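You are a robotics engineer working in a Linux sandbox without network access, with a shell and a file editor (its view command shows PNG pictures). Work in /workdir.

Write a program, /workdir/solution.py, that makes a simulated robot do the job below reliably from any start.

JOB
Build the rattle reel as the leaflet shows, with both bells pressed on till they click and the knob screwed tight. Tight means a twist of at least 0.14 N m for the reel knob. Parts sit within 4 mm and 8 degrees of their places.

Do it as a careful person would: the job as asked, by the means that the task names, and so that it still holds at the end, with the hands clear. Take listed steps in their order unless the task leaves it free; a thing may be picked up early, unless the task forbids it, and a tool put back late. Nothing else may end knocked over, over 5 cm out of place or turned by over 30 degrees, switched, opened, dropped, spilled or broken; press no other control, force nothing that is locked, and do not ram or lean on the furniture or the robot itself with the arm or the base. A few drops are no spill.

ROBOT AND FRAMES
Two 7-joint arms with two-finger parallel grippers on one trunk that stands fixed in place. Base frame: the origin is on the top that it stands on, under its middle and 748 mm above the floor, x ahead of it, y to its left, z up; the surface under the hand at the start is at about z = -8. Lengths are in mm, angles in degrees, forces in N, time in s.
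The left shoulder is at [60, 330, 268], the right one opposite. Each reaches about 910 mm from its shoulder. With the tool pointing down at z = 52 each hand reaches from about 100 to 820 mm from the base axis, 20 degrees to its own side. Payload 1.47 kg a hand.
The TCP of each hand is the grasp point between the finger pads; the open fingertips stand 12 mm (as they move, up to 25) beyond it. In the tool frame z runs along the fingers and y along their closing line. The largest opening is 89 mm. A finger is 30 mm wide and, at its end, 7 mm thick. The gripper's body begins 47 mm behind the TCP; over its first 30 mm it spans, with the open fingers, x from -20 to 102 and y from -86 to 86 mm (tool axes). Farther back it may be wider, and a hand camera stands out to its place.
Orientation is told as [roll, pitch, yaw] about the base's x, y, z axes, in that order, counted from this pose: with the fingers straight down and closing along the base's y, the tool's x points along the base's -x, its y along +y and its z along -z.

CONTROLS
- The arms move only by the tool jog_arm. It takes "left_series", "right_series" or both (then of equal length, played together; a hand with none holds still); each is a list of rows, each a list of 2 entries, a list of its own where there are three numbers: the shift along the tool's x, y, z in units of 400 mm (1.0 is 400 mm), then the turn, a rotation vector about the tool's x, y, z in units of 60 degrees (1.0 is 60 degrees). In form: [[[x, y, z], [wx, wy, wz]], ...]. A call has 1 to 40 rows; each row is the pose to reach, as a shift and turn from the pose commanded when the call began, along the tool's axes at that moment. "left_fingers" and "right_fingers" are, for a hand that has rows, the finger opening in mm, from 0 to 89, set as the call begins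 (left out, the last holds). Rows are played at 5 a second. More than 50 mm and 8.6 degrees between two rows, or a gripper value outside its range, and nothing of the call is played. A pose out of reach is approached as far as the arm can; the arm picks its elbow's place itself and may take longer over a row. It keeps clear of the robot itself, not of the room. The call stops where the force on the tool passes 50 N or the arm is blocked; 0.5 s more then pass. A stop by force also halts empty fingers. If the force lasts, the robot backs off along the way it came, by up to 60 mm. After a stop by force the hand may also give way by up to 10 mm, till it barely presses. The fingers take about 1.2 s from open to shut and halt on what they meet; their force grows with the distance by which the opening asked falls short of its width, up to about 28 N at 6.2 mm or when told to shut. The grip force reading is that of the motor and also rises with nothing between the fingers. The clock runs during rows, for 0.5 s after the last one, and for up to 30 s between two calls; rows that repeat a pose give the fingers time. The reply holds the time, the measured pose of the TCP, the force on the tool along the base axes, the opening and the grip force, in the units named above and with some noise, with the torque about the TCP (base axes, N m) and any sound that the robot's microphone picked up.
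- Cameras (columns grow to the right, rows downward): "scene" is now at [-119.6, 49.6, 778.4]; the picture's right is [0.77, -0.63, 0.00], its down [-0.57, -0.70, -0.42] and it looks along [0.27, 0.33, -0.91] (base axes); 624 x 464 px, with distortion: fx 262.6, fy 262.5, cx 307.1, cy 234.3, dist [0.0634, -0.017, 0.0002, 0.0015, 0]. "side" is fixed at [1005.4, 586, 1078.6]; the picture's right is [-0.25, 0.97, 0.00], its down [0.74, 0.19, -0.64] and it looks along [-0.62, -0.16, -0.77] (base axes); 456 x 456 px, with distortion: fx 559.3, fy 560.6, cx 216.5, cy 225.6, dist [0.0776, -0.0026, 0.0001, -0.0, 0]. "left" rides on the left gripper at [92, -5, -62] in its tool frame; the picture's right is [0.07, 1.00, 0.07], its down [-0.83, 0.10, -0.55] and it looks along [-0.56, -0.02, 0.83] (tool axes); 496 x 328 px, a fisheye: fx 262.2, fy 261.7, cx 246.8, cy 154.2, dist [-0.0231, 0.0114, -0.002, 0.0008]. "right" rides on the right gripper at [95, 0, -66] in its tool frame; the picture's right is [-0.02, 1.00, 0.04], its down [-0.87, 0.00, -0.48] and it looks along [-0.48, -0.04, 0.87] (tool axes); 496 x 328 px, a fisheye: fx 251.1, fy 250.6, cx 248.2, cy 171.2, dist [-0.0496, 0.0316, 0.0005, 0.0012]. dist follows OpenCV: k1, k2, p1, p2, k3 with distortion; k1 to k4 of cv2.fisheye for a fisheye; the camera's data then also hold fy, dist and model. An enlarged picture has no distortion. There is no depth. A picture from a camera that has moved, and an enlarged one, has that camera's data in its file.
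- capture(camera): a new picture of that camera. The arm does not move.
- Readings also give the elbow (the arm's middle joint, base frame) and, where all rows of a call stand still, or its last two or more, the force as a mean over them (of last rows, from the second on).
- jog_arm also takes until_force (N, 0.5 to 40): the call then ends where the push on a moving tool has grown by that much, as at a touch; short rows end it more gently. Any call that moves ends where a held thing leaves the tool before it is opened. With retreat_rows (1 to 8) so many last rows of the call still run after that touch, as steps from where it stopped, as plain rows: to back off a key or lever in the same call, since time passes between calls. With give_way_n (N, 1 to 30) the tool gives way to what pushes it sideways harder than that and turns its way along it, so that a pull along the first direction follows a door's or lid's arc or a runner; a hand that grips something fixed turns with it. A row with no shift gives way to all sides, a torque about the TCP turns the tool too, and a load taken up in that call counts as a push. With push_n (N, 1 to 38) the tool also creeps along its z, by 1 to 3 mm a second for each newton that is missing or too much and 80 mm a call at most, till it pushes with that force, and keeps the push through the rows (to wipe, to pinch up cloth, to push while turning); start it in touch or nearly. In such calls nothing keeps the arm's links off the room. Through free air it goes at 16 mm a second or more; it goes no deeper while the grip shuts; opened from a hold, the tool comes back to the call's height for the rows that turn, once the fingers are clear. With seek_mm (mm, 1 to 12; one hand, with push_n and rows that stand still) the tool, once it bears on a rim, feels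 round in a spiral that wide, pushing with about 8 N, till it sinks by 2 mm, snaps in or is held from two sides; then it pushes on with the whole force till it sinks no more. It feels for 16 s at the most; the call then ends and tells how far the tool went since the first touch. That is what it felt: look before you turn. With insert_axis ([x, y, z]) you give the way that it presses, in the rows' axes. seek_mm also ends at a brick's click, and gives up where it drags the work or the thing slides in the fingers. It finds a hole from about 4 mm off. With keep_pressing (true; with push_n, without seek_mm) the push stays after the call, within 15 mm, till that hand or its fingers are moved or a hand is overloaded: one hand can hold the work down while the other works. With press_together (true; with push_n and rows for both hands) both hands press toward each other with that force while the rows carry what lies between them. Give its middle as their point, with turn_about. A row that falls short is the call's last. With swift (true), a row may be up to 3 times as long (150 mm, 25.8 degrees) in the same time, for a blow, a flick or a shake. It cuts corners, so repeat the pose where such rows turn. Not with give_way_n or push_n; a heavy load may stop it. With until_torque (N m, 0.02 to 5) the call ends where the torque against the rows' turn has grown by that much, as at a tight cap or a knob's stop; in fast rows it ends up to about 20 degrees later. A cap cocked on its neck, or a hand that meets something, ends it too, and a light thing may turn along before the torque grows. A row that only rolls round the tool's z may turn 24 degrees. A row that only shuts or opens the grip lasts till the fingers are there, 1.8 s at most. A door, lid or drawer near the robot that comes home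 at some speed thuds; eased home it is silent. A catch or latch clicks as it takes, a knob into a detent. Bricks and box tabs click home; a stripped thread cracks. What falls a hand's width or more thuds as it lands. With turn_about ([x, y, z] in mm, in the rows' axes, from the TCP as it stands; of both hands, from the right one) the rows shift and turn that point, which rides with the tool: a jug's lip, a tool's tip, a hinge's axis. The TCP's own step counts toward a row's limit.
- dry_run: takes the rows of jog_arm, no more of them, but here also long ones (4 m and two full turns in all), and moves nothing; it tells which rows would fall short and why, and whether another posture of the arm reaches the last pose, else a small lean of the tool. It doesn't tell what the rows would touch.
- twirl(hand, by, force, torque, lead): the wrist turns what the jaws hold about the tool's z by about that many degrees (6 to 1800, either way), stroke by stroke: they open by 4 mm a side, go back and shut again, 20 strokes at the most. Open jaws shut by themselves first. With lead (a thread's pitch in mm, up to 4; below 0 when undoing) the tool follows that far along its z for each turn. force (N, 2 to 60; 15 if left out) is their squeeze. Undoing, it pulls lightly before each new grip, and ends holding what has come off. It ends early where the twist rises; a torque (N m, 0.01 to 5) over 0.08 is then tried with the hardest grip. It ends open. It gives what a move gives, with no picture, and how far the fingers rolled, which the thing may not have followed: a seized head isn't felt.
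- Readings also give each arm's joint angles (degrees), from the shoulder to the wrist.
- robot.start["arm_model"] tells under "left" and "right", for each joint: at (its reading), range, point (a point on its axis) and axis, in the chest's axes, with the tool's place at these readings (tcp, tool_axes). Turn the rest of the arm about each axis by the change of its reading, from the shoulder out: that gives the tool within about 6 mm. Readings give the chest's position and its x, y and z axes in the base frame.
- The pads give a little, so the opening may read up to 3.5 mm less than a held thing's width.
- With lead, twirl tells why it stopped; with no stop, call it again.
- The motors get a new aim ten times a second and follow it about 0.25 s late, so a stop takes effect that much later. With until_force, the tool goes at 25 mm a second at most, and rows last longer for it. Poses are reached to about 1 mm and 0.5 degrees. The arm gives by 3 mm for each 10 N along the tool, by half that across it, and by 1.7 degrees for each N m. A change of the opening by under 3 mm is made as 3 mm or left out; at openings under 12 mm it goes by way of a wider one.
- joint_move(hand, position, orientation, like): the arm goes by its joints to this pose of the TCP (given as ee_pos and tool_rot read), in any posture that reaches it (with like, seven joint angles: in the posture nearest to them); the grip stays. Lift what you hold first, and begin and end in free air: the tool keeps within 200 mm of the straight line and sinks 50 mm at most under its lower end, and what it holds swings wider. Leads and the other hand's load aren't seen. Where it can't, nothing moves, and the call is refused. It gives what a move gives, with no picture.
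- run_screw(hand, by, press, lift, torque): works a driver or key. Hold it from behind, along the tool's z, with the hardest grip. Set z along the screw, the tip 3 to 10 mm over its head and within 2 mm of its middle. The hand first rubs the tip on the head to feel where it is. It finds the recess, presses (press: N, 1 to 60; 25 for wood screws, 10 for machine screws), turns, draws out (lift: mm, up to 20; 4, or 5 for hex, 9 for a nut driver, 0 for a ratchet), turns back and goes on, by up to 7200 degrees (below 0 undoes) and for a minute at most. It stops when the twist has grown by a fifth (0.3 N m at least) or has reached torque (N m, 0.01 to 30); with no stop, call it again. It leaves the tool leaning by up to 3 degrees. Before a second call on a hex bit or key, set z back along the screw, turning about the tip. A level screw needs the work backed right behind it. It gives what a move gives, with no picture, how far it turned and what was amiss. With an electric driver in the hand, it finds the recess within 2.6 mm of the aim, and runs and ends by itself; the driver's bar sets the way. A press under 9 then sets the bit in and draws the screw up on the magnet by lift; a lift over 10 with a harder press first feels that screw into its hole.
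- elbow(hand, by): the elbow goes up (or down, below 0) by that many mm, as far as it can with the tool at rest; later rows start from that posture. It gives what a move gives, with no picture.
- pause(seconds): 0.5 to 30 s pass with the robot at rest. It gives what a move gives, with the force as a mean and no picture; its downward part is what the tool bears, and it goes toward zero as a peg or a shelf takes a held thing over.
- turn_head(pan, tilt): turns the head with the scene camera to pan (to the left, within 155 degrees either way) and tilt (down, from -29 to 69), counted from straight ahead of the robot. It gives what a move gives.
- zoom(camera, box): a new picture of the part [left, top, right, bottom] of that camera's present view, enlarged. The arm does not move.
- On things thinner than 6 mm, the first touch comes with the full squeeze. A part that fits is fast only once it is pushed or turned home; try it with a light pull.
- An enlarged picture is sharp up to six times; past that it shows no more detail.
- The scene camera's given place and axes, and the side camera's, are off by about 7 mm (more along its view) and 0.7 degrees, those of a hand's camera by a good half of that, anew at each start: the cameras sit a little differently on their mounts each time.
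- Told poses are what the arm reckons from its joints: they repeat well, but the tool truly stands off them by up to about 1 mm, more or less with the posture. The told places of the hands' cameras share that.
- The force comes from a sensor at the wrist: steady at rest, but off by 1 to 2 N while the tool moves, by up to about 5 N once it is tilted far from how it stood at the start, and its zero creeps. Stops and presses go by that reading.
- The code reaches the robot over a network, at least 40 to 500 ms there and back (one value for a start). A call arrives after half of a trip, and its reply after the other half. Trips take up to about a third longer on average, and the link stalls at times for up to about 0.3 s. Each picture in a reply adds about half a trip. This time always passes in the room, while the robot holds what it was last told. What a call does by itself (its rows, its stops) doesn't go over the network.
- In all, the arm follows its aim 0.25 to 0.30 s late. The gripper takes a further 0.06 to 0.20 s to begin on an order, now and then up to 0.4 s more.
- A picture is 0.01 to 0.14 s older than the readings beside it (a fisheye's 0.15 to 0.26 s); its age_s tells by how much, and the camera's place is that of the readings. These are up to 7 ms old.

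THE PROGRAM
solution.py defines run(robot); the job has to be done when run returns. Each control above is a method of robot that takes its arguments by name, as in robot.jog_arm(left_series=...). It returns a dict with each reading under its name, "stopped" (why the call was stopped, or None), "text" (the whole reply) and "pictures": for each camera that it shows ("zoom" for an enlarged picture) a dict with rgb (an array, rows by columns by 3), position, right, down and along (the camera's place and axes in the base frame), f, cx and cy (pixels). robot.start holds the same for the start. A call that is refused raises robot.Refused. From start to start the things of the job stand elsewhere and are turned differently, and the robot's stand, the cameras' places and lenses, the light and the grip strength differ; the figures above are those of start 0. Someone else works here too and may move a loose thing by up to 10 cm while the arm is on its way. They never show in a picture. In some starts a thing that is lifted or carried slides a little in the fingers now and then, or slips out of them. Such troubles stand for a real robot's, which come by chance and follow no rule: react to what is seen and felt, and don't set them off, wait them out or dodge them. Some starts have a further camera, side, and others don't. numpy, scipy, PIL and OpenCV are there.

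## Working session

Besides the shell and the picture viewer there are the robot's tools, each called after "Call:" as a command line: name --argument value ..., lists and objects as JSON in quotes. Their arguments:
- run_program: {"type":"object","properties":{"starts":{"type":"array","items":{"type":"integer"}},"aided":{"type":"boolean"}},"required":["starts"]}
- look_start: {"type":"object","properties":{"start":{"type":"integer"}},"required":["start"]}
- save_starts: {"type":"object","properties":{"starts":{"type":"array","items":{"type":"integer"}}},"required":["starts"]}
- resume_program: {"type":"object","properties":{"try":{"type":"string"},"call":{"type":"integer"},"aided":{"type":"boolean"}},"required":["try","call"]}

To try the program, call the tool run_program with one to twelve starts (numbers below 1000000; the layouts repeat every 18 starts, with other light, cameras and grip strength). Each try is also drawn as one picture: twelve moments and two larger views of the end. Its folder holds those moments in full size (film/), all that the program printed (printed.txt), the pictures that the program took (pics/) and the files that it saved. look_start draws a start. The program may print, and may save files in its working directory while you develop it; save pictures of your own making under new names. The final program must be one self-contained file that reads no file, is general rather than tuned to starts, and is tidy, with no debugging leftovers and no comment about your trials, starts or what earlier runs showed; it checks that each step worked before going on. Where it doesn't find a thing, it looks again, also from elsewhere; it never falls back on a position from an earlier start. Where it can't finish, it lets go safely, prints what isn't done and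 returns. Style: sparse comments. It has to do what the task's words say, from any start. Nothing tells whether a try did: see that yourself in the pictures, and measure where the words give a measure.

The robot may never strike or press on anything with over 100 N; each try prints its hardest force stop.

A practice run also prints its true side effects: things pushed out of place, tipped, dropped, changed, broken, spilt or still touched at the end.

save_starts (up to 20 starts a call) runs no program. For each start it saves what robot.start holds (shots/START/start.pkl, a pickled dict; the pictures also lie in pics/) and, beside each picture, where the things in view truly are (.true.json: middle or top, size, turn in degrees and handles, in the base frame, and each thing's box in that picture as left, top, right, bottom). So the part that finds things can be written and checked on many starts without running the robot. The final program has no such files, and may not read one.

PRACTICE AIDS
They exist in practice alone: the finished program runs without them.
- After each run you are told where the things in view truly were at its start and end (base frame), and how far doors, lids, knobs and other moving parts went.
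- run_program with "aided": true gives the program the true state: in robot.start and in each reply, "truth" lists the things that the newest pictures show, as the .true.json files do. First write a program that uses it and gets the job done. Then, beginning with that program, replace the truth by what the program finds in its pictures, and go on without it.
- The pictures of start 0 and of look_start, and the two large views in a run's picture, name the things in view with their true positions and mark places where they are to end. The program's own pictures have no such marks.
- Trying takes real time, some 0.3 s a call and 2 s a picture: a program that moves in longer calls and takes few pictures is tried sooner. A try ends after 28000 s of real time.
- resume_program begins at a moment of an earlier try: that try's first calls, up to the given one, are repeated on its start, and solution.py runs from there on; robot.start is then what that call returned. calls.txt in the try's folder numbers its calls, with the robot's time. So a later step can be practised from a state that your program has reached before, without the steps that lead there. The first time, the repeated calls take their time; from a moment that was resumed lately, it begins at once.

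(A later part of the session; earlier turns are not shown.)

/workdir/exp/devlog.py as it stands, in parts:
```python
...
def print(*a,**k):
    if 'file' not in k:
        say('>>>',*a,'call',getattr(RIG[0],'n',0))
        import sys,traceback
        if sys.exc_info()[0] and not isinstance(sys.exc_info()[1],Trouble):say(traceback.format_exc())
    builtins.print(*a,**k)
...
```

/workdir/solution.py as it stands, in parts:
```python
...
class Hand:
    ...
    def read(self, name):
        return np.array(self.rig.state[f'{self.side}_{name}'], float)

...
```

```bash
cd /workdir && sed -n 1000,1480p solution.py
```

```text
                    cost[here, route[1]] = cost[route[1], here] = np.inf
                    balks += 1 + (route[1] == 1)
                    if abs(self.joints - stops[here]).max() > 20:
                        self.joint_move(self.joints, stops[here])
                self.check_load()

    def joint_move(self, start, q):
        tcp = self.arm.balls(np.linspace(start, q, 20), np.zeros((1, 4)))[0][:, -1]
        strays = line_distance(tcp, tcp[0], tcp[-1]).max() > 130 or tcp[:, 2].min() < tcp[[0, -1], 2].min() - 30
        if strays or abs(q - start).max() > 140:
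            self.joint_move(start, (start + q) / 2)
            return self.joint_move((start + q) / 2, q)
        pose = self.arm.pose(q)
        self.rig.call('joint_move', hand=self.side, position=pose.p.tolist(), like=q.tolist(),
                      orientation=Rotation.from_matrix(pose.R @ DOWN).as_euler('xyz', degrees=True).tolist())
        self.aim = self.pose
        if norm(self.pose.p - pose.p) > 8:
            raise Trouble('the arm was stopped on its way')

    def visit(self, cost, q):
        """Goes to the cheapest of the postures that it finds a way to; returns which, if any."""
        for _ in range(5):
            if cost[best := cost.argmin()] < np.inf:
                with contextlib.suppress(NoWay):
                    self.travel(q[best])
                    return best
                cost = np.where((abs(q - q[best]) / PACE).max(1) < 12, np.inf, cost)

    def park(self):
        if not self.parked:
            self.travel(PARKED)

    def look(self, point, radius):
        """An enlarged picture of what lies within `radius` of the point, with the fingers masked."""
        tool, lens = self.pose, self.lens
        ray = (tool @ self.mount @ self.camera).inv(point)
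        extent = np.array(lens['rgb'].shape[1::-1])
        half = np.clip(lens['f'] * np.arctan(radius / norm(ray)), 25, extent[1] / 2)
        centre = [lens['cx'], lens['cy']] + lens['f'] * np.radians(angle(ray, Z)) * unit(ray[:2])
        centre = np.clip(centre, half, extent - half)
        box = [int(a) for a in (*(centre - half), *(centre + half))]
        picture = self.rig.call('zoom', camera=self.side, box=box)['pictures']['zoom']
        view = View(picture, tool @ self.mount @ tool.inv @ camera_pose(picture), tool)
        y, tip, spare = self.opening / 2, finger_tip(self.opening), 1 if self.calibrated else 6
        finger = (-spare, spare), (8 + spare, spare), (14 + spare, -10), (30, -60), (-spare, -60)
        for side in (-1, 1):
            view.cover(tool([(x, side * (y + out), tip + z) for x in (-16 - spare, 16 + spare) for out, z in finger]))
        view.cover(tool(list(itertools.product((-30, 30), (-58, 58), (-45, -58)))))
        return view


# ---------------------------------------------------------------- keeping track of the parts

# How each part can rest, the likeliest way first.
TILTS = {PLATE: [0], SPACER: [0, 90], PEGGED: [0], BELL: [94, 0, 75, 138], RUNG: [0, 90], COVER: [0], KNOB: [0, 56, 90, 180]}
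CELL = 6

# For calibrating: points of the plate, and views of it (distance, the tool's lean, angles off the tool's axis).
MARKS = np.array([screw[:3] for screw in SCREWS] + [(0, 0, 120)], float)
PLATE_VIEWS = [(370, 20, 0, 25), (300, 0, 32, 15), (300, 10, -32, 15), (250, 0, 0, 25), (300, 45, 0, 40), (300, -15, 0, 15)]
SPARE_VIEWS = [(340, 40, 30, 25), (340, 40, -30, 25), (300, -45, 0, 10), (430, 35, 0, 40), (480, 55, 0, 25)]


def resting_tilt(part):
    return min(TILTS[part.shape], key=lambda tilt: abs(tilt - part.pose.tilt))


def likelihood(fit):
    return fit.score - 0.03 * TILTS[fit.shape].index(resting_tilt(fit))


class Sight:
    def __init__(self, rig):
        self.rig, self.room = rig, rig.room
        self.growth, self.scene_error = 0.035, np.zeros(3)
        self.scouted, self.mirages, self.stands = [], [], []
        self.cells = np.full((MAP_SIZE[1] // CELL, MAP_SIZE[0] // CELL), np.nan)
        rows, columns = np.indices(self.cells.shape) * CELL + CELL / 2
        self.places = np.dstack([columns, -rows]) + MAP_CORNER

    def loose(self, shape):
        return sorted((p for p in self.room.parts if p.shape is shape and not p.fitted), key=lambda p: -p.merit)

    def fitted(self, *shapes):
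        return [p for p in self.room.parts if p.fitted and p.shape in (shapes or KIT)]

    @property
    def plate(self):
        return (self.fitted(PLATE) or self.loose(PLATE))[0]

    def survey(self):
        """Looks over the whole table from the head, with the arms out of the way."""
        for hand in self.rig.hands:
            hand.park()
        lens = self.rig.robot.start['pictures']['scene']
        extent = np.tile(lens['rgb'].shape[1::-1], 2)
        views = []
        for box in [(-9, -9, 9, 9)] + [(x, y, x + 0.86, y + 0.64) for x in (-0.82, -0.04) for y in (-0.68, -0.12)]:
            box = np.clip(np.tile([lens['cx'], lens['cy']], 2) + lens['f'] * np.array(box), 0, extent)
            picture = self.rig.call('zoom', camera='scene', box=[int(a) for a in box])['pictures']['zoom']
            views.append(View(picture, camera_pose(picture) + self.scene_error))
            self.rig.mask(views[-1], 22)
        self.room.leaflets = find_leaflets(views[0], self.room.table) or self.room.leaflets
        self.scan(views)

    def scan(self, views):
        room = self.room
        for view in views:
            for leaflet in room.leaflets:
                for y, z in itertools.product(range(-225, 225, 75), range(-5, 315, 80)):
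                    view.cover(leaflet(leaflet_points([y, y + 75], [z, z + 80])))
        above = Overhead(views, room.table)
        seen = cv2.resize(above.open, self.cells.shape[::-1], interpolation=cv2.INTER_AREA) > 0.99
        for part in self.fitted():
            above.cover(part.pose(np.vstack([part.shape.hull(8), Z * (part.shape.height + 20)]) * room.size))
        shown = [p for p in room.parts if not p.fitted and above.shows(p.pose(p.shape.hull(15))) == 1]
        kinds = [(shape, tilt) for shape in KIT if len(self.fitted(shape)) < KIT[shape] for tilt in TILTS[shape]]
        found = above.parts(kinds, room.size, self.growth)
        for new in found:
            new.merit -= 0.15 * sum(self.same(new, mirage, 25) for mirage in self.mirages)
        found = [next((p for p in room.parts if p.merit == 1 and self.same(p, new, 10)), new) for new in found if new.merit > 0.4]
        room.parts[:] = found + [p for p in room.parts if p.fitted or p not in shown and all(
            norm(room.middle(p) - room.middle(new)) > 30 for new in found)]
        clutter = above.clutter() * cv2.erode(above.open, round_kernel(4))
        self.cells[seen] = cv2.resize(clutter, self.cells.shape[::-1], interpolation=cv2.INTER_AREA)[seen]
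        self.index_clutter()

    def same(self, a, b, within):
        return a.shape is b.shape and norm(self.room.middle(a) - self.room.middle(b)) < within

    def index_clutter(self):
        spots = self.places[self.cells > 0.25]
        self.room.clutter = cKDTree(spots) if len(spots) else None

    def viewpoints(self, hand, point, distances, leans, aside=0, inward=25, unlike=()):
        """Costs and postures from which the hand's camera sees the point at these angles off the tool's axis."""
        ray = turn(Y * -inward) @ turn(X * aside) @ Z
        tracks = [[Pose(point - R @ (hand.camera.p + distance * ray), R)] for distance in distances
                  for R in (leaning(yaw, lean) for lean in leans for yaw in range(0, 360, 20))]
        cost, q = hand.appraise(tracks, hand.opening)
        sight_lines = np.linspace(point, [tool(hand.camera.p) for tool, in tracks], 24)
        cost += np.clip(15 - self.room.mast_distance(sight_lines), 0, 15).sum(0) / 10
        for old in unlike:
            cost += [2.5 * np.exp(-(wrap(tool.yaw - old.yaw) / 60) ** 2) for tool, in tracks]
        return cost + np.repeat(np.arange(len(tracks) // 18), 18) / 2, q

    def approach(self, point, distances, unlike=()):
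        """Takes the handier camera to look down on the point."""
        return self.rig.send(lambda hand: self.viewpoints(hand, point, distances, (20, 0, 45), unlike=unlike))[0]

    def scout(self, point):
        """Looks over the table round the point from a hand."""
        self.scouted.append(point)
        with contextlib.suppress(Trouble):
            hand = self.approach(self.room.spot(point), (430, 360))
            views = [hand.look(self.room.spot(point) + side * hand.pose.R[:, 1], 235) for side in (-130, 130)]
            for view in views:
                self.rig.mask(view, 12)
            self.scan(views)

    def unexplored(self, point, radius):
        """Whether some of the free table round the point has been in no picture yet."""
        spots = self.places[np.isnan(self.cells) & (norm(self.places - point[:2]) < radius)]
        return self.free(spots, 25).sum() > 30 and all(norm(point - old) > 120 for old in self.scouted)

    def free(self, spots, spare):
        """Which of these places the robot and the leaflets leave free."""
        P = np.insert(spots, 2, self.room.table + 5, -1)
        return np.min([spots[..., 0] + 30, *self.room.distances(P, self.room.parts)], 0) > spare

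    def need(self, shape):
        """The loose parts of this shape; hunts for them all over the table if none is known."""
        tried = []
        while not self.loose(shape):
            if len(tried) == 7:
                raise Stuck(f'no {shape.name} is to be seen')
            centre = np.mean([p.pose.p[:2] for p in self.room.parts] + [[300, 0]], 0)
            hope = (0.1 + np.isnan(self.cells)) * np.exp(-(norm(self.places - centre) / 500) ** 2) * self.free(self.places, 0)
            for place in tried:
                hope *= 1 - np.exp(-(norm(self.places - place) / 200) ** 2)
            tried.append(self.places.reshape(-1, 2)[blur(hope, 60 / CELL).argmax()])
            self.scout(self.room.spot(tried[-1]))
            if len(tried) == 3 and not self.loose(shape):
                self.survey()
            if len(tried) == 4 and self.fitted():
                self.search_reel(shape)
        return self.loose(shape)[:KIT[shape] - len(self.fitted(shape))]

    def search_reel(self, shape):
        """Looks from all sides for a part that has fallen on the reel, on the plate or right beside it."""
        middle, tools = self.plate.pose(30 * Z), []
        while len(tools) < 3 and sum(p.shape is shape and p.merit > 0.62 for p in self.room.parts) < KIT[shape]:
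            view = self.approach(middle, (320, 380), tools).look(middle, 140)
            tools.append(view.tool)
            for part in self.fitted(shape):
                view.cover(part.pose(shape.hull(2) * self.room.size))
            stray = Part(shape, self.plate.pose)
            if self.locate(view, stray, 120, 0.45):
                self.room.parts.append(stray)

    def seek(self, part):
        """Gives up the part's supposed place and looks all round it."""
        self.room.parts.remove(part)
        self.scout(part.pose.p)
        if any(norm(part.pose.p - plate.pose.p) < 170 for plate in self.fitted(PLATE)):
            self.search_reel(part.shape)

    def dismiss(self, part):
        self.mirages.append(part)
        self.seek(part)
        raise Trouble(f'the {part.shape.name} is not where it seemed to be')

    def confirm(self, part):
        try:
            hand = self.approach(self.room.middle(part), (230, 320))
        except Trouble:
            self.dismiss(part)
        else:
            self.inspect(hand, part)

    def inspect(self, hand, part):
        """Measures a loose part in a close-up; looks round the place if it isn't there."""
        view = hand.look(self.room.middle(part), max(part.shape.radius, part.shape.height / 2) + 26)
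        if not self.locate(view, part, 22, 0.42):
            self.dismiss(part)

    def locate(self, view, part, reach, least):
        """Finds how the part lies, within `reach` of where it was thought to be; tells whether it did."""
        room, shape, size = self.room, part.shape, self.room.size
        middle, rough = room.middle(part), [part.pose] if abs(part.pose.tilt - resting_tilt(part)) < 1 else []
        ray = middle - view.camera.p
        others = [(p.shape, p.pose) for p in self.fitted() if norm(p.pose.p - middle) < 130]
        for floor, tilt in itertools.product(room.floors(middle, reach), TILTS[shape]):
            spot = np.r_[(middle + ray * (floor - room.foot(part)) / ray[2])[:2], floor]
            found = view.search(shape, shape.rests(tilt, spot, size), size, reach, step=0.8 + reach / 120)[:5]
            rough += [pose for _, pose in found if floor in room.floors(pose(shape.middle), 3)]
        fits = []
        for pose in rough:
            turns = range(-8, 9, 2) if shape.period or pose.tilt % 180 else [0]
            poses = [pose.turned(turn(Z * yaw), pose(shape.middle)) for yaw in turns]
            fits.append(Fit(shape, view, view.search(shape, poses, size, 2.1, step=0.7)[0][1], size, FLAT, others=others))
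        for fit, shift in itertools.product(sorted(fits, key=likelihood)[-2:], grid(2.5, 2.5)):
            fits.append(Fit(shape, view, fit.pose + shift, size, FLAT, others=others))
        best = max(fits, key=likelihood)
        propped = Fit(shape, view, best.pose, size, [3, 3, 2, 12, 12, 8], 4, others=others)
        if shape in DISCS and propped.score < 0.6:
            propped = view.aslant(shape, room.spot(middle), size, min(reach, 90), others)
        if propped.score > max(best.score + 0.15, 0.52) and angle(propped.pose.axis, best.pose.axis) > 5:
            best = propped
        if best.score < least or not looks_like(shape, view, best.pose, size, 0.3 * (best.score < 0.6)):
            return False
        if shape is SPACER and best.pose.axis @ part.pose.axis < -0.5:
            best.pose = best.pose.turned(turn(180 * Z), best.pose(shape.middle * size))
        part.pose, part.merit = view.best_quarter(shape, best.pose, size) if shape is PEGGED else best.pose, 1.0
        self.stands.append(part.pose.p)
        room.parts[:] = [p for p in room.parts if p is part or p.fitted or norm(room.middle(p) - room.middle(part)) > 18]
        return True

    def find_plate(self, view, guess, reach, yaws=(0,)):
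        room = self.room
        sizes = room.size + self.growth * np.array([-1.3, -0.2, 0.9]) if self.growth else [room.size]
        poses = [guess @ Pose(R=turn(Z * yaw)) for yaw in yaws]
        tries = [(*view.search(PLATE, poses, size, reach, self.on_plate(guess), 2 + reach / 100)[0], size) for size in sizes]
        _, pose, size = max(tries, key=lambda t: t[0])
        for span in (6, 1.5):
            fit = Fit(PLATE, view, pose, size, [5, 5, 8, 1, 1, 3], span, others=self.on_plate(pose))
            pose = fit.pose
        return fit

    def level(self, pose):
        return Pose(self.room.spot(pose.p), turn(Z * pose.yaw))

    def secure_plate(self):
        """Finds the plate from a hand, at first and whenever it has been moved."""
        plate = (self.fitted(PLATE) or self.need(PLATE))[0]
        hand = self.approach(plate.pose(30 * Z), (430, 360))
        view = hand.look(plate.pose(30 * Z), 220)
        fit = self.find_plate(view, plate.pose, 32, range(-6, 7, 3))
        if fit.score < 0.4:
            fit = self.find_plate(view, plate.pose, 120, range(-60, 61, 4))
        if fit.score < 0.4 and len(self.fitted()) < 2:
            self.dismiss(plate)
        if fit.score < 0.4:
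            self.lose_plate()
        if hand.calibrated:
            self.move_plate(self.level(fit.pose))
        else:
            self.calibrate(hand, self.level(fit.pose))

    def calibrate(self, hand, guess):
        """Finds how the hand's camera sits, the kit's size and the table's height, from views of the plate."""
        room, eye, tools, sightings = self.room, hand.camera.p, [], []
        for distance, lean, *angles in itertools.chain(PLATE_VIEWS, (spare for spare in SPARE_VIEWS if len(tools) < 6)):
            cost, q = self.viewpoints(hand, guess(30 * Z), (distance, distance + 50), (lean, lean / 2 + 10), *angles, tools[-2:])
            if hand.visit(cost + hand.effort(q), q) is not None:
                view = hand.look(guess(30 * Z), 125)
                tools.append(view.tool)
                fit = self.find_plate(view, guess, 24)
                if fit.score > 0.35:
                    sightings.append((view.tool, (view.tool.inv(fit.pose(MARKS * fit.size)) - eye) / fit.size))
        hand.reluctance += 10
        camera, plate, size = self.adjust(eye, guess, sightings)
        if self.growth:
            camera, plate, size = self.adjust(eye, guess, sightings, self.feel(hand, plate(Z * PLATE.height * size)))
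            self.correct(plate.p - self.plate.pose.p)
            room.table, room.size, self.growth = plate.p[2], size, 0.0
        self.stands.append(plate.p)
        hand.mount, hand.calibrated = camera @ Pose(-eye), True
        self.move_plate(plate)

    def adjust(self, eye, guess, sightings, top=None):
        """The camera's pose, the plate's and the size that agree best with the sightings and the felt top of the axle."""
        spread = np.array([4, 4, 5, 0.5, 0.5, 0.5, 9, 9, 0.5 + 240 * self.growth, 0.1, 0.1, 3, self.growth])

        def unpack(x):
            x = x * spread
            plate, size = guess @ Pose(x[6:9], turn(x[9:12])), self.room.size + x[12]
            if top is not None:
                plate.p[2] = top - PLATE.height * size
            return Pose(eye + x[:3], turn(x[3:6])), plate, size

        def misses(x):
            camera, plate, size = unpack(x)
            return np.r_[np.ravel([(tool @ camera)(rays * size) - plate(MARKS * size) for tool, rays in sightings]) / 0.6, x]

        rough = least_squares(misses, np.zeros(13), loss='soft_l1', f_scale=2)
        solution = least_squares(misses, rough.x, loss='cauchy', f_scale=3)
        if (abs(solution.fun[:-13]).reshape(-1, MARKS.size).max(1) < 5).sum() < 4:
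            self.lose_plate()
        return unpack(solution.x)

    def feel(self, hand, top):
        """The height of the axle's top, by a light touch with the shut fingers."""
        tools = [Pose(top + Z * finger_tip(0), leaning(yaw, 0)) for yaw in range(0, 360, 20)]
        cost, q = hand.appraise([[tool + 40 * Z, tool] for tool in tools], 0, [self.plate])
        if (which := hand.visit(cost + hand.effort(q), q)) is None:
            return None
        hand.fingers(0)
        if hand.lower(tools[which] + 8 * Z) and not hand.shift(-15 * Z, 1, until_force=3):
            for _ in range(4):
                hand.shift(hand.bear(4, hand.pose.p))
        felt = hand.pose.p[2] - finger_tip(0) if hand.push > 2 else None
        hand.shift(40 * Z)
        hand.fingers(50)
        return felt

    def correct(self, error):
        """Shifts what the head has seen by the error that it made on the plate."""
        error = error if norm(error[:2]) < 32 else error * Z
        self.scene_error, self.places = error, self.places + error[:2]
        self.room.leaflets = [leaflet + error for leaflet in self.room.leaflets]
        for part in self.room.parts:
            part.pose += error
        self.index_clutter()

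    def on_plate(self, pose):
        """What has been fitted, as it would stand with the plate in this pose."""
        return [(p.shape, pose @ self.plate.pose.inv @ p.pose) for p in self.fitted() if p.shape is not PLATE]

    def move_plate(self, pose):
        plate, change = self.plate, pose @ self.plate.pose.inv
        plate.fitted, plate.merit = True, 1.0
        for part in self.fitted():
            part.pose = change @ part.pose

    def lose_plate(self):
        self.plate.merit = 0.9
        raise Trouble('the plate is not where it was')

    def watch_reel(self, hand):
        """Measures the plate and the turn of the reel on it."""
        room, plate = self.room, self.plate
        view = hand.look(plate.pose(45 * Z), 105)
        if hand.load:
            view.cover((view.tool @ hand.grip)(hand.load.shape.hull(3) * room.size))
        poses = [self.level(plate.pose) @ Pose(R=turn(Z * yaw)) for yaw in range(-9, 10, 3)]
        _, pose = view.search(PLATE, poses, room.size, 9, self.on_plate(plate.pose))[0]
        fit = Fit(PLATE, view, pose, room.size, [3, 3, 0.7, 0.2, 0.2, 3], 4, others=self.on_plate(pose))
        if fit.score < 0.35:
            self.lose_plate()
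        self.move_plate(fit.pose)
        if turning := self.fitted(PEGGED, BELL, RUNG, COVER):
            disc = self.fitted(PEGGED)[0].pose
            reel = joined([(p.shape, disc.inv @ p.pose) for p in turning], room.size)
            seat = plate.pose @ Pose(Z * SEAT[PEGGED] * room.size, turn(Z * (disc.yaw - plate.pose.yaw)))
            poses = [seat @ Pose(R=turn(Z * yaw)) for yaw in range(-44, 45, 4)]
            tries = [seat] + [pose for _, pose in view.search(reel, poses, room.size, 0)[:2]]
            fits = [Fit(reel, view, pose, room.size, [0.5, 0.5, 0.3, 0.5, 0.5, 3], others=[(PLATE, plate.pose)]) for pose in tries]
            best = max(fits, key=lambda f: f.score + 0.02 * (f is fits[0]))
            if best.score > 0.4:
                change = view.best_quarter(reel, best.pose, room.size, [(PLATE, plate.pose)]) @ disc.inv
                for part in turning:
                    part.pose = change @ part.pose
        return view

    def watch_load(self, hand):
        """Measures the part in the fingers, and takes note if it has slid since the last look."""
        size, shape = self.room.size, hand.load.shape
        view = hand.look((hand.pose @ hand.grip)(shape.middle), max(shape.radius, shape.height / 2) + 14)
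        before, axes = view.tool @ (hand.shown or hand.grip), view.tool.R
        pads = view.tool(Z * (finger_tip(hand.opening) - 8))
        tries = [before] + [before + axes @ shift for shift in (3 * Z, 6 * Z, -3 * Z, 4 * X, -4 * X)]
        tries += [before.turned(turn(axes[:, 1] * lean), pads) for lean in (-16, -8, 8, 16)]
        tries += [before @ Pose(R=turn(Z * yaw)) for yaw in range(-28, 29, 4) if shape.period]
        fits = [Fit(shape, view, pose, size, [3, 0.5, 3, 0.7, 4, 2], 2, axes=axes) for pose in tries]
        best = max(fits, key=lambda fit: fit.score + 0.04 * (fit is fits[0]))
        moved = norm(view.project(best.pose(best.points * size)) - view.project(before(best.points * size)))
        if best.score > 0.45:
            if np.percentile(moved, 90) / view.pixels_per_mm(pads) > (1.2 if hand.shown else 2.5):
                hand.grip, hand.shown = view.tool.inv @ best.pose @ before.inv @ view.tool @ hand.grip, None
            hand.shown = hand.shown or view.tool.inv @ best.pose

    def check_seat(self, part, hand=None):
        """Makes sure that a part sits where it was fitted, from other sides if in doubt."""
        tools = []
        while len(tools) < 3:
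            view = self.watch_reel(hand or self.approach(self.room.middle(part), (260, 320), tools))
            others = [(p.shape, p.pose) for p in self.fitted() if p is not part]
            fit = Fit(part.shape, view, part.pose, self.room.size, [0.5, 0.5, 2.5, 1, 1, 1], 3, others=others)
            if fit.score > 0.4 and abs(fit.pose.p[2] - part.pose.p[2]) < 4.5:
                part.merit = 1.0
                return
            hand, tools = None, tools + [view.tool]
        self.dismiss(part)


# ---------------------------------------------------------------- planning a move

FINGER_HALF, GAPE = 15.3, 9

# Holds on an upright part: the tool's lean, the height on the part's axis of the fingertips' edge, and the
# axis's place along that edge. A leaning tool lets the axle pass the palm.
HOLDS = {SPACER: [(38, 3.6, -12), (0, 2, 0)], PEGGED: [(38, 16, -11), (0, 15, 0)], BELL: [(0, 9, 0)],
         RUNG: [(0, 28, 0)], COVER: [(0, 12, 0)], KNOB: [(0, 7, 0)], PLATE: [(0, 96, 0), (20, 102, -4)]}

# The height at which a part first meets what it goes onto, and how far back and up the hand stays to see that.
ENTRY = {SPACER: 126.3, PEGGED: 126.3, BELL: 48, RUNG: 52, COVER: 126.3, KNOB: 126.3}
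STAND_OFF = {PLATE: (30, 0), SPACER: (50, 25), PEGGED: (110, 30), BELL: (0, 15), RUNG: (0, 15), COVER: (70, 90), KNOB: (10, 40)}


class Plan:
    """Which hand takes which part, and how. With `places` the part is to be laid at one of them, else fitted."""

    def __init__(self, cost=np.inf, hand=None, part=None, hold=None, posture=None):
        self.cost, self.hand, self.part, self.hold, self.posture, self.places = cost, hand, part, hold, posture, None


def cheapest(plans):
    return min(plans, key=lambda plan: plan.cost, default=Plan())


class Planner:
    def __init__(self, sight):
        self.sight, self.room = sight, sight.room

    def tip(self, shape):
        return finger_tip(WIDTH[shape] * self.room.size)

    def raised(self, tool, shape, floor):
        """The tool, lifted if need be so that the fingertips clear the floor or the disc."""
        floor += 0.7 + 10 * (shape in DISCS)
        return tool + Z * max(0, floor - min(tool([x, 0, self.tip(shape)])[2] for x in (-FINGER_HALF, FINGER_HALF)))

    def fit_holds(self, shape):
        """Tool poses in the frame of an upright part."""
        return [Pose(Z * height * self.room.size - R @ [across, 0, self.tip(shape)], R)
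                for lean, height, across in HOLDS[shape] for R in (leaning(yaw, lean) for yaw in range(0, 360, 15))]

    def stand_holds(self, part):
        """Holds that lean one way, so that the part turns toward upright as they come to lean the other way."""
        holds, tilt = [], part.pose.tilt
        point = part.pose(Z * self.room.size * (WAIST[part.shape] + (2 if next_tilt(part) else -3)))
        height = point[2] - self.room.foot(part) - 1
        leans = (tilt - next_tilt(part)) * np.array([0.6, 0.53, 0.68, -0.32, -0.38, -0.45])
        for lean, yaw in itertools.product(leans, range(0, 360, 30) if tilt > 170 else [heading(part.pose.axis)]):
            cos, sin, _ = compass(abs(lean))
            across = min(4, height / sin - FINGER_HALF)
            depth = min(6, (height - (FINGER_HALF + across) * sin) / cos)
            R = leaning(yaw + 180 * (lean > 0), lean)
            holds.append(part.pose.inv @ Pose(point - R @ [np.sign(lean) * across, 0, self.tip(part.shape) - depth], R))
        return holds
```

```bash
cd /workdir && sed -n 1480,1951p solution.py
```

```text
        return holds

    def shunt_holds(self, part, leans, offsets, skews=()):
        """Holds that will do for shifting the part as it lies: off the fingers' middle, and a bell also a little askew."""
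        point, floor = part.pose(Z * self.room.size * WAIST[part.shape]), self.room.foot(part)
        step = {0: 20, 180: 20, 90: 90, 94: 90}.get(resting_tilt(part), 180)
        yaws = heading(part.pose.axis) + np.r_[0:360:step, skews * (part.shape is BELL)]
        return [part.pose.inv @ self.raised(Pose(point - R @ [across, 0, self.tip(part.shape) - 8], R), part.shape, floor)
                for R in (leaning(yaw, lean) for lean in leans for yaw in yaws) for across in offsets]

    def seats(self, shape):
        """The free places for a part of this shape, each in every way round that fits."""
        size, sight = self.room.size, self.sight
        base = sight.plate.pose
        if shape in (BELL, RUNG, COVER):
            base = sight.fitted(PEGGED)[0].pose @ Pose(-Z * SEAT[PEGGED] * size)
        places = [base @ Pose(np.array([x, y, SEAT[shape]]) * size) for x, y in {BELL: STUDS, RUNG: PEGS}.get(shape, [(0, 0)])]
        if shape is COVER:
            places = [sight.plate.pose @ Pose(Z * SEAT[COVER] * size)]
        return [Pose(place.p, turn(Z * (base.yaw + yaw))) for place in places for yaw in range(0, 360, shape.period or 15)
                if all(norm(place.p - part.pose.p) > 10 for part in sight.fitted(shape))]

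    def bare_spots(self, part, count):
        """Roomy places near the part and the middle, between things that are known to stand on the table."""
        room, sight = self.room, self.sight
        bare = cv2.distanceTransform(np.uint8(sight.cells < 0.25), cv2.DIST_L2, 3).clip(0, 99) * CELL
        spots = np.insert(sight.places, 2, room.table + 5, -1)[::3, ::3].reshape(-1, 3)
        gap = np.min([bare[::3, ::3].ravel(), *room.distances(spots, [part])], 0) - max(part.shape.radius, 30)
        worth = np.minimum(gap, 70) - norm(spots - part.pose.p) / 12 - norm(spots - [330, 0, 0]) / 6
        corners = room.feet + sight.stands + [leaflet([x, 0, 0]) for leaflet in room.leaflets[:1] for x in (-150, 150)]
        worth[(gap < 10) | (Delaunay(np.array(corners)[:, :2]).find_simplex(spots[:, :2]) < 0)], chosen = -np.inf, []
        while len(chosen) < count and worth.max() > -np.inf:
            chosen.append(room.spot(spots[worth.argmax()]))
            worth[norm(spots - chosen[-1]) < 90] = -np.inf
        return [room.spot(room.middle(part))] + chosen

    def pick_track(self, part, hold):
        tool = part.pose @ hold
        return [tool + 75 * Z, tool + 35 * Z, tool]

    def lay_track(self, shape, place, hold):
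        from_above = Pose(R=turn(Z * -heading(hold.axis) * (abs(place.axis[2]) < 0.9)))
        tool = self.raised(place @ from_above @ hold, shape, self.room.table)
        return [tool + 75 * Z, tool + 35 * Z, tool]

    def fit_track(self, shape, seat, hold):
        """Where the tool looks from, where it stands over the seat, and where it lets go."""
        tool, top = seat @ hold, self.sight.plate.pose(Z * PLATE.height * self.room.size)
        over = tool + Z * (top[2] - seat.p[2])
        back, up = STAND_OFF[shape]
        if shape in (SPACER, PEGGED) and hold.axis[2] < -0.95:
            tool += Z * max(0, top[2] - tool.p[2] - 44)
        return [over + (up * Z - back * compass(tool.yaw)), over + 10 * Z, tool]

    def rate_places(self, hand, part, places, holds, track):
        """Costs and first postures, by hold and place."""
        tracks = [track(part.shape, place, hold) for hold in holds for place in places]
        keys = np.array([np.r_[t[0].p, t[-1].p, 50 * t[0].R.ravel()] for t in tracks]).round()
        _, first, again = np.unique(keys + 0.0, axis=0, return_index=True, return_inverse=True)
        cost, q = hand.appraise([tracks[i] for i in first], self.room.width(part.shape, holds[0]) + GAPE, skip=[part])
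        fall = [t[-1](hold.inv.p)[2] - place.p[2] for t, (hold, place) in zip(tracks, itertools.product(holds, places))]
        again = again.reshape(len(holds), -1)
        return cost[again] + 0.2 * np.reshape(fall, again.shape), q[again]

    def plan(self, part, holds, places, track, extra=0):
        plans, widths = [], [self.room.width(part.shape, hold) for hold in holds]
        for hand, width in itertools.product(self.sight.rig.hands, set(widths)):
            alike = [hold for hold, w in zip(holds, widths) if w == width]
            cost, q = hand.appraise([self.pick_track(part, hold) for hold in alike], width + GAPE)
            usable = np.flatnonzero(cost < np.inf)
            if len(usable):
                then, ends = self.rate_places(hand, part, places, [alike[i] for i in usable], track)
                cost[usable] += hand.effort(q[usable]) + (then + extra + hand.effort(ends, q[usable, None])).min(1)
                best = cost.argmin()
                plans.append(Plan(cost[best] + 2 * (width != widths[0]), hand, part, alike[best], q[best]))
        return cheapest(plans)

    def plan_fit(self, part):
        return self.plan(part, self.fit_holds(part.shape), self.seats(part.shape), self.fit_track)

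    def awkwardness(self, shapes):
        """The cost of the hardest free seat for these shapes."""
        worst = 0
        for shape in shapes:
            seats = self.seats(shape)
            cost = [self.rate_places(hand, Part(shape, Pose()), seats, self.fit_holds(shape), self.fit_track)[0]
                    for hand in self.sight.rig.hands]
            worst = max(worst, np.min(cost, (0, 1)).reshape(-1, 360 // (shape.period or 15)).min(1).max())
        return worst

    def better_stand(self, shapes, now):
        """A small shift of the plate over bare table that makes these seats easier, if there is one."""
        room, sight = self.room, self.sight
        stands, options = sight.plate.pose, [(now - 2, None)]
        board = stands((grid(1, 0.2) + Z / 2) * PLATE.board * room.size)
        for shift in 38 * compass(np.arange(0, 360, 30)):
            if all(gap.min() > 10 for gap in room.distances(board + shift, sight.fitted())):
                sight.move_plate(stands + shift)
                options.append((self.awkwardness(shapes), shift))
        sight.move_plate(stands)
        return min(options, key=lambda option: option[0])[1]

    def plan_stand(self, part):
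        spot, tilt = self.room.spot(self.room.middle(part)), next_tilt(part)
        places = part.shape.rests(tilt, spot, self.room.size) if tilt else every_way(Pose(spot))
        return self.plan(part, self.stand_holds(part), places, self.lay_track)

    def plan_move(self, part, holds, tilt):
        """Lays the part at this tilt where the next move comes easy."""
        lies, places, outlook = part.pose, [], []
        for spot in self.bare_spots(part, 4):
            for part.pose in part.shape.rests(tilt, spot, self.room.size)[::3] if tilt else [Pose(spot)]:
                ways = [part.pose] if tilt % 180 else every_way(part.pose)
                places += ways
                outlook += [(self.plan_stand(part).cost + 6) if tilt else self.plan_fit(part).cost] * len(ways)
        part.pose = lies
        plan = self.plan(part, holds, places, self.lay_track, np.add(outlook, 4))
        plan.places = dict(zip(places, outlook))
        return plan


def next_tilt(part):
    """A part on its head goes onto its side before it is stood up."""
    return min(TILTS[part.shape], key=lambda tilt: abs(tilt - 90)) * (part.pose.tilt > 115)


def every_way(pose):
    return [pose @ Pose(R=turn(Z * yaw)) for yaw in range(0, 360, 20)]


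# ---------------------------------------------------------------- the job

EASY = 11
PITCH, TIGHT = 1.25, 0.22


class Job:
    def __init__(self, robot):
        self.rig = Rig(robot)
        self.room, self.sight = self.rig.room, Sight(self.rig)
        self.planner = Planner(self.sight)
        self.clear, self.made_room = {hand: 400 for hand in self.rig.hands}, False

    def rise(self, hand):
        """Goes straight up to where the hand last was clear of things."""
        if hand in self.clear:
            hand.shift(Z * max(0, self.clear.pop(hand) - hand.aim.p[2]), 30)

    def pick(self, plan):
        hand, part = plan.hand, plan.part
        planned = part.pose @ plan.hold
        hand.travel(plan.posture)
        hand.shunned.append(plan.posture)
        hand.fingers(self.room.width(part.shape, plan.hold) + GAPE)
        self.sight.inspect(hand, part)
        if part.pose.tilt < 45:
            turns = [part.pose @ Pose(R=turn(Z * yaw)) for yaw in range(0, 360, part.shape.period or 1)]
            part.pose = min(turns, key=lambda pose: abs(wrap((pose @ plan.hold).yaw - planned.yaw)))
        high, _, tool = self.planner.pick_track(part, plan.hold)
        if norm(rotvec(tool.R @ planned.R.T)) > 12 or hand.appraise([[tool]], hand.opening)[0][0] == np.inf:
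            raise Trouble(f'the {part.shape.name} lies otherwise than it seemed')
        self.clear[hand] = high.p[2]
        if not hand.lower(tool):
            raise Trouble(f'the hand stopped short of the {part.shape.name}')
        hand.fingers(0)
        hand.load, hand.grip, hand.shown = part, hand.pose.inv @ part.pose, None
        hand.grip += -Y * hand.grip(Z * WAIST[part.shape])[1]
        hand.check_load()
        hand.shunned.pop()
        self.sight.watch_load(hand)
        self.rise(hand)

    def carry(self, hand, places, track, extra=0):
        """Takes the load toward the handiest place; returns which."""
        (cost,), (q,) = self.planner.rate_places(hand, hand.load, places, [hand.grip.inv], track)
        best = hand.visit(cost + hand.effort(q) + np.minimum(extra, 50), q)
        if best is None:
            raise NoWay(f'the {hand.load.shape.name} cannot be brought there')
        self.clear[hand] = hand.pose.p[2]
        return best

    def release(self, hand, part, place):
        hand.load, part.pose, part.astray, self.room.clutter_height = None, place, False, CLUTTER_HEIGHT
        hand.fingers(self.room.width(part.shape, hand.grip.inv) + GAPE - 1)

    def lay(self, hand, places):
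        part = hand.load
        place = list(places)[self.carry(hand, list(places), self.planner.lay_track, list(places.values()))]
        self.sight.watch_load(hand)
        tool = self.planner.lay_track(part.shape, place, hand.grip.inv)[-1]
        if hand.lower(tool + 6 * Z, 3):
            hand.line(tool + -1.5 * Z, 1.5, until_force=4)
        self.release(hand, part, place)
        self.rise(hand)

    def fit(self, hand):
        part, shape, sight, planner = hand.load, hand.load.shape, self.sight, self.planner
        self.carry(hand, planner.seats(shape), planner.fit_track)
        clicks = self.rig.clicks
        for _ in range(3):
            if shape is KNOB:
                self.unwind(hand)
            sight.watch_load(hand)
            sight.watch_reel(hand)
            held = hand.pose @ hand.grip
            seat = min(planner.seats(shape), key=lambda s: norm((s.p - held.p)[:2]) + abs(wrap(s.yaw - held.yaw)))
            entry = seat + Z * (ENTRY[shape] - SEAT[shape]) * self.room.size
            look, over, tool = planner.fit_track(shape, seat, hand.grip.inv)
            hand.line(over)
            with contextlib.suppress(Slipped):
                hand.lower(entry @ hand.grip.inv + 3 * Z, 0.35)
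                if not (self.start_thread(hand) if shape is KNOB else self.slide(hand, tool)):
                    self.withdraw(hand, over, look)
                    continue
            self.release(hand, part, entry if shape is KNOB else seat)
            part.fitted, part.merit = True, 0.9
            part.fast |= shape is BELL and self.rig.clicks > clicks or shape is COVER and abs(self.askew()) < 3
            self.withdraw(hand, over, look)
            hand.shunned.clear()
            return sight.check_seat(part, hand)
        raise Trouble(f'the {shape.name} does not go on')

    def withdraw(self, hand, over, look):
        hand.shift(Z * (over.p[2] - hand.aim.p[2]), 14)
        hand.line(Pose(look.p, hand.aim.R) if norm(rotvec(look.R @ hand.aim.R.T)) > 100 else look)

    def slide(self, hand, tool):
        """Lowers the load to its seat, feeling for the hole where it catches; tells whether it got there."""
        def left():
            return hand.pose.p[2] - tool.p[2]

        for depth, step, short in ((8, 2, -1), (200, 6, 14), (16, 2, -1)):
            by = min(depth, left() - short)
            if by > 1.5 and left() > 2.5 and not hand.shift(-Z * by, step, until_force=6) and left() > 3:
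                stuck = left()
                hand.jog([hand.aim] * 2, push_n=8, seek_mm=3, insert_axis=(-Z @ hand.aim.R).tolist())
                if left() > stuck - 2:
                    break
        return left() < 3.5

    def reach_over(self, part, opening):
        """Brings an empty hand over a fitted part; returns the hand and its track."""
        planner, sight = self.planner, self.sight
        seat = Pose(part.pose.p, turn(Z * part.pose.yaw))
        tracks = [planner.fit_track(part.shape, seat, hold) for hold in planner.fit_holds(part.shape)]
        hand, which = self.rig.send(lambda h: h.appraise(tracks, opening, [part]))
        if not hand.calibrated:
            sight.calibrate(hand, sight.level(sight.plate.pose))
            return self.reach_over(part, opening)
        self.clear[hand] = hand.pose.p[2]
        sight.watch_reel(hand)
        look, over, tool = (pose + (part.pose.p - seat.p) for pose in tracks[which])
        hand.line(over, fingers=opening)
        return hand, look, over, tool

    def make_room(self, shape):
        """Where the seats are hard to get at, lifts the plate a little by its axle and sets it down aside."""
        sight, now = self.sight, self.planner.awkwardness([shape])
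        if now < (np.inf if self.made_room else EASY / 2):
            return False
        shift = self.planner.better_stand(self.missing() if sight.fitted(PEGGED) else [shape], now)
        if shift is None:
            return False
        self.made_room = True
        hand, look, over, tool = self.reach_over(sight.plate, WIDTH[PLATE] + 2 * GAPE)
        if hand.lower(tool):
            hand.fingers(0)
            for by in (5 * Z, shift, -5 * Z):
                hand.shift(by, 4)
            sight.move_plate(sight.plate.pose + shift)
            hand.fingers(WIDTH[PLATE] + 2 * GAPE)
        self.withdraw(hand, over, look + shift)
        sight.watch_reel(hand)
        return True

    def fasten(self, part):
        """Presses a bell home, turns the cover square, or screws the knob tight."""
        hand, look, over, tool = self.reach_over(part, 0 if part.shape is BELL else WIDTH[part.shape] + GAPE)
        part.fast = {BELL: self.press, COVER: self.true_up, KNOB: self.screw}[part.shape](hand, part, tool)
        part.merit = 0.9
        self.withdraw(hand, over, look)
        self.sight.check_seat(part, hand)
        if not part.fast:
            raise Trouble(f'the {part.shape.name} is not home yet')

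    def press(self, hand, bell, tool):
        """Presses with the shut fingertips; tells whether it clicked, or has stayed mute under three full presses."""
        top, clicks = Pose(bell.pose(Z * (BELL.height * self.room.size + finger_tip(0))), tool.R), self.rig.clicks
        if hand.lower(top + 8 * Z):
            hand.shift(-11 * Z, 2, until_force=4)
        for _ in range(45):
            if self.rig.clicks > clicks or hand.push > 42 or norm(hand.pose.p - top.p + 2 * Z) > 7:
                break
            straight = norm(hand.force[:2]) < 2 + hand.push / 15  # a sideways load jams the bell on its stud
            hand.shift(hand.bear(46 if straight else hand.push, hand.pose.p + hand.force / 4))
        bell.mute = 0 if self.rig.clicks > clicks else bell.mute + (hand.push > 38)
        hand.relax()
        return self.rig.clicks > clicks or bell.mute == 3

    def askew(self):
        return wrap(self.sight.fitted(PEGGED)[0].pose.yaw - self.sight.plate.pose.yaw, 180)

    def true_up(self, hand, cover, tool):
        """Turns the reel by its cover so that it stands on the plate as in the leaflet."""
        if not hand.lower(tool):
            return False
        hand.fingers(0)
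        arrived = hand.line(hand.aim.turned(turn(-Z * self.askew()), cover.pose.p))
        for part in self.sight.fitted(PEGGED, BELL, RUNG, COVER):
            part.pose = part.pose.turned(turn(Z * (hand.pose.yaw - tool.yaw)), cover.pose.p)
        hand.fingers(WIDTH[COVER] + GAPE)
        return arrived

    def roll(self, hand, degrees, step, shift=0, **options):
        """Turns the tool clockwise about the knob's axis, following its thread."""
        axis, rows = (hand.aim @ hand.grip).p, int(abs(degrees) / step) + 1
        sink = Z * PITCH * max(0, degrees) / 360
        return hand.jog([hand.aim.turned(turn(-Z * degrees * k / rows), axis) + (shift * min(1, k / min(rows, 3)) - sink * k / rows)
                         for k in [*range(1, rows + 1), rows]], **options)

    def unwind(self, hand):
        self.roll(hand, -hand.roll_room(-1), 20)

    def follow(self, hand, push):
        """The shift that gives way sideways while it bears on the knob, so that the plate stays put."""
        return hand.bear(push, hand.pose.p + hand.force / 8)

    def stroke(self, hand, push):
        """Turns the knob as far as the wrist goes; tells whether it ran free."""
        for _ in range(2):
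            hand.shift(self.follow(hand, push))
        room = hand.roll_room(1)
        return all(self.roll(hand, room / 4, 9, self.follow(hand, push), until_torque=0.12) for _ in range(4))

    def start_thread(self, hand):
        """Sets the knob on the axle and turns it; a light pull tells whether the thread has caught."""
        if hand.shift(-9 * Z, 1.5, until_force=4) and hand.push < 2:
            return False
        if not self.stroke(hand, 5):
            self.unwind(hand)
            return False
        for _ in range(4):
            hand.shift(self.follow(hand, -3))
            if hand.push < -1.5:
                return True
        return False

    def screw(self, hand, knob, tool):
        """Turns the knob stroke by stroke; tells whether it came tight."""
        hand.grip = tool.inv @ knob.pose
        seat = Pose(self.sight.plate.pose(Z * SEAT[KNOB] * self.room.size))
        tool += Z * (seat.p[2] - knob.pose.p[2])
        for _ in range(14 if hand.lower(tool) else 0):
            self.unwind(hand)
            hand.shift(Z * (tool.p[2] - hand.pose.p[2]))
            hand.tare()
            hand.fingers(0)
            gripped = abs(hand.opening + 0.8 - WIDTH[KNOB] * self.room.size) < 3
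            tight = gripped and not self.stroke(hand, 8) and self.tighten(hand)
            hand.relax()
            hand.fingers(WIDTH[KNOB] + GAPE)
            knob.pose = seat + Z * (not tight) * max(0, knob.pose.p[2] - seat.p[2] - 0.8 * PITCH)
            if tight or not gripped:
                return tight
        return False

    def tighten(self, hand):
        for _ in range(3):
            hand.shift(self.follow(hand, 9))
        for _ in range(14):
            self.roll(hand, 3, 2, self.follow(hand, 9))
            if hand.twist > TIGHT:
                return True
        return False

    def choose(self, shape):
        """The next move for a part of this shape, or None if it had to look first."""
        sight, planner = self.sight, self.planner
        parts = sight.need(shape)
        upright = [p for p in parts if p.pose.tilt < 45]
        for part in upright:
            if part.merit == 1 and any(norm(seat.p - part.pose.p) < 4 for seat in planner.seats(shape)):
                part.fitted = True
                return None
        plan = cheapest(planner.plan_fit(p) for p in upright if p.merit == 1 or p.merit > 0.62 and shape is not BELL)
        if plan.cost > EASY:
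            for part in parts:
                if part.merit < 1:
                    return sight.confirm(part)
            stands = [planner.plan_move(p, planner.stand_holds(p), next_tilt(p)) for p in parts if p not in upright]
            plan = cheapest([plan] + stands)
        for bar, *ways in ((2 if plan.places else 1, (0, 28, -25), [0]), (4, (0, 25, -22, 48, -42), (-9, 9), (16, -16, 164, 196))):
            if plan.cost > bar * EASY:
                shunts = [planner.plan_move(p, planner.shunt_holds(p, *ways), resting_tilt(p)) for p in parts]
                plan = cheapest([plan] + shunts)
        if plan.cost > 4 * EASY and self.room.clutter_height > RIM_HEIGHT:
            self.room.clutter_height = RIM_HEIGHT
            return None
        if plan.cost == np.inf:
            parts[0].astray = True
            raise Stuck(f'no hand gets at the {shape.name}')
        return plan

    def advance(self, shape):
        """One look or one move toward fitting the next part of this shape."""
        sight = self.sight
        if not sight.fitted(PLATE) or sight.plate.merit < 1:
            sight.secure_plate()
        elif astray := [part for part in self.room.parts if part.astray]:
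            sight.seek(astray[0])
        elif sight.unexplored(sight.plate.pose.p, 200):
            sight.scout(sight.plate.pose.p)
        elif unchecked := [part for part in sight.fitted() if part.merit < 1]:
            sight.check_seat(unchecked[0])
        elif slack := [part for part in sight.fitted() if not part.fast]:
            self.fasten(slack[0])
        elif not self.make_room(shape) and (plan := self.choose(shape)):
            if sight.unexplored(plan.part.pose.p, 180 if plan.places else 110):
                sight.scout(plan.part.pose.p)
            elif not plan.hand.calibrated:
                sight.calibrate(plan.hand, sight.level(sight.plate.pose))
            else:
                self.pick(plan)
                self.lay(plan.hand, plan.places) if plan.places else self.fit(plan.hand)

    def free_hands(self):
        """Gets both hands clear of things and puts down what they hold."""
        for hand in self.rig.hands:
            if hand.shut and not hand.load:
                hand.fingers(min(89, hand.opening + 10))
            self.rise(hand)
            if part := hand.load:
                spots = self.planner.bare_spots(part, 4)
                with contextlib.suppress(NoWay):
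                    self.lay(hand, {place: i for i, spot in enumerate(spots) for place in every_way(Pose(spot))} | {part.pose: 9})
            if part := hand.load:
                self.clear[hand] = hand.aim.p[2]
                hand.shift(Z * (self.room.table - hand.aim.p[2]), 8, until_force=4)
                self.release(hand, part, hand.pose @ hand.grip)
                self.rise(hand)

    def missing(self):
        return [shape for shape in SEAT if sum(p.fast and p.merit == 1 for p in self.sight.fitted(shape)) < KIT[shape]]

    def build(self):
        setbacks = 0
        for step in range(120):
            if not self.missing() or setbacks > 24:
                break
            try:
                self.free_hands()
                self.advance(self.missing()[0]) if step else self.sight.survey()
            except (Trouble, LookupError, ValueError) as trouble:
                print(f'Setback: {trouble}')
                setbacks += 4 if isinstance(trouble, Stuck) else 1

    def finish(self):
        with contextlib.suppress(Trouble):
            self.free_hands()
        for hand in self.rig.hands:
            with contextlib.suppress(Trouble):
                hand.park()
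        undone = [shape.name for shape in self.missing()] + ['the click of a bell' for p in self.sight.fitted() if p.mute]
        print('Not done: ' + ', '.join(undone) if undone else 'The reel is built: both bells clicked and the knob is tight.')


def run(robot):
    job = Job(robot)
    try:
        job.build()
    finally:
        job.finish()
```

```bash
cd /workdir && (python -m pyflakes solution.py 2>&1 | head; python - <<'E'
import ast,re
s=open('solution.py').read()
t=ast.parse(s)
names=[n.name for n in ast.walk(t) if isinstance(n,(ast.FunctionDef,ast.ClassDef))]
for n in set(names):
    if len(re.findall(r'\b'+n+r'\b',s))<2 and not n.startswith('__'): print('unused',n)
for n in t.body:
    if isinstance(n,ast.Assign):
        for x in ast.walk(n):
            if isinstance(x,ast.Name) and isinstance(x.ctx,ast.Store) and len(re.findall(r'\b'+x.id+r'\b',s))<2: print('unused',x.id)
E
grep -n "truth\|open(\|pickle\|print(" solution.py; cp solution.py /tmp/final_v2.py; grep -l "leant\|REFUSED" runs/035_*/out.txt; grep -h "leant\|REFUSED" runs/035_*/out.txt | cut -c1-250 | head -20)
```

```text
python3.13: No module named pyflakes
unused run
1933:                print(f'Setback: {trouble}')
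1943:        print('Not done: ' + ', '.join(undone) if undone else 'The reel is built: both bells clicked and the knob is tight.')
```

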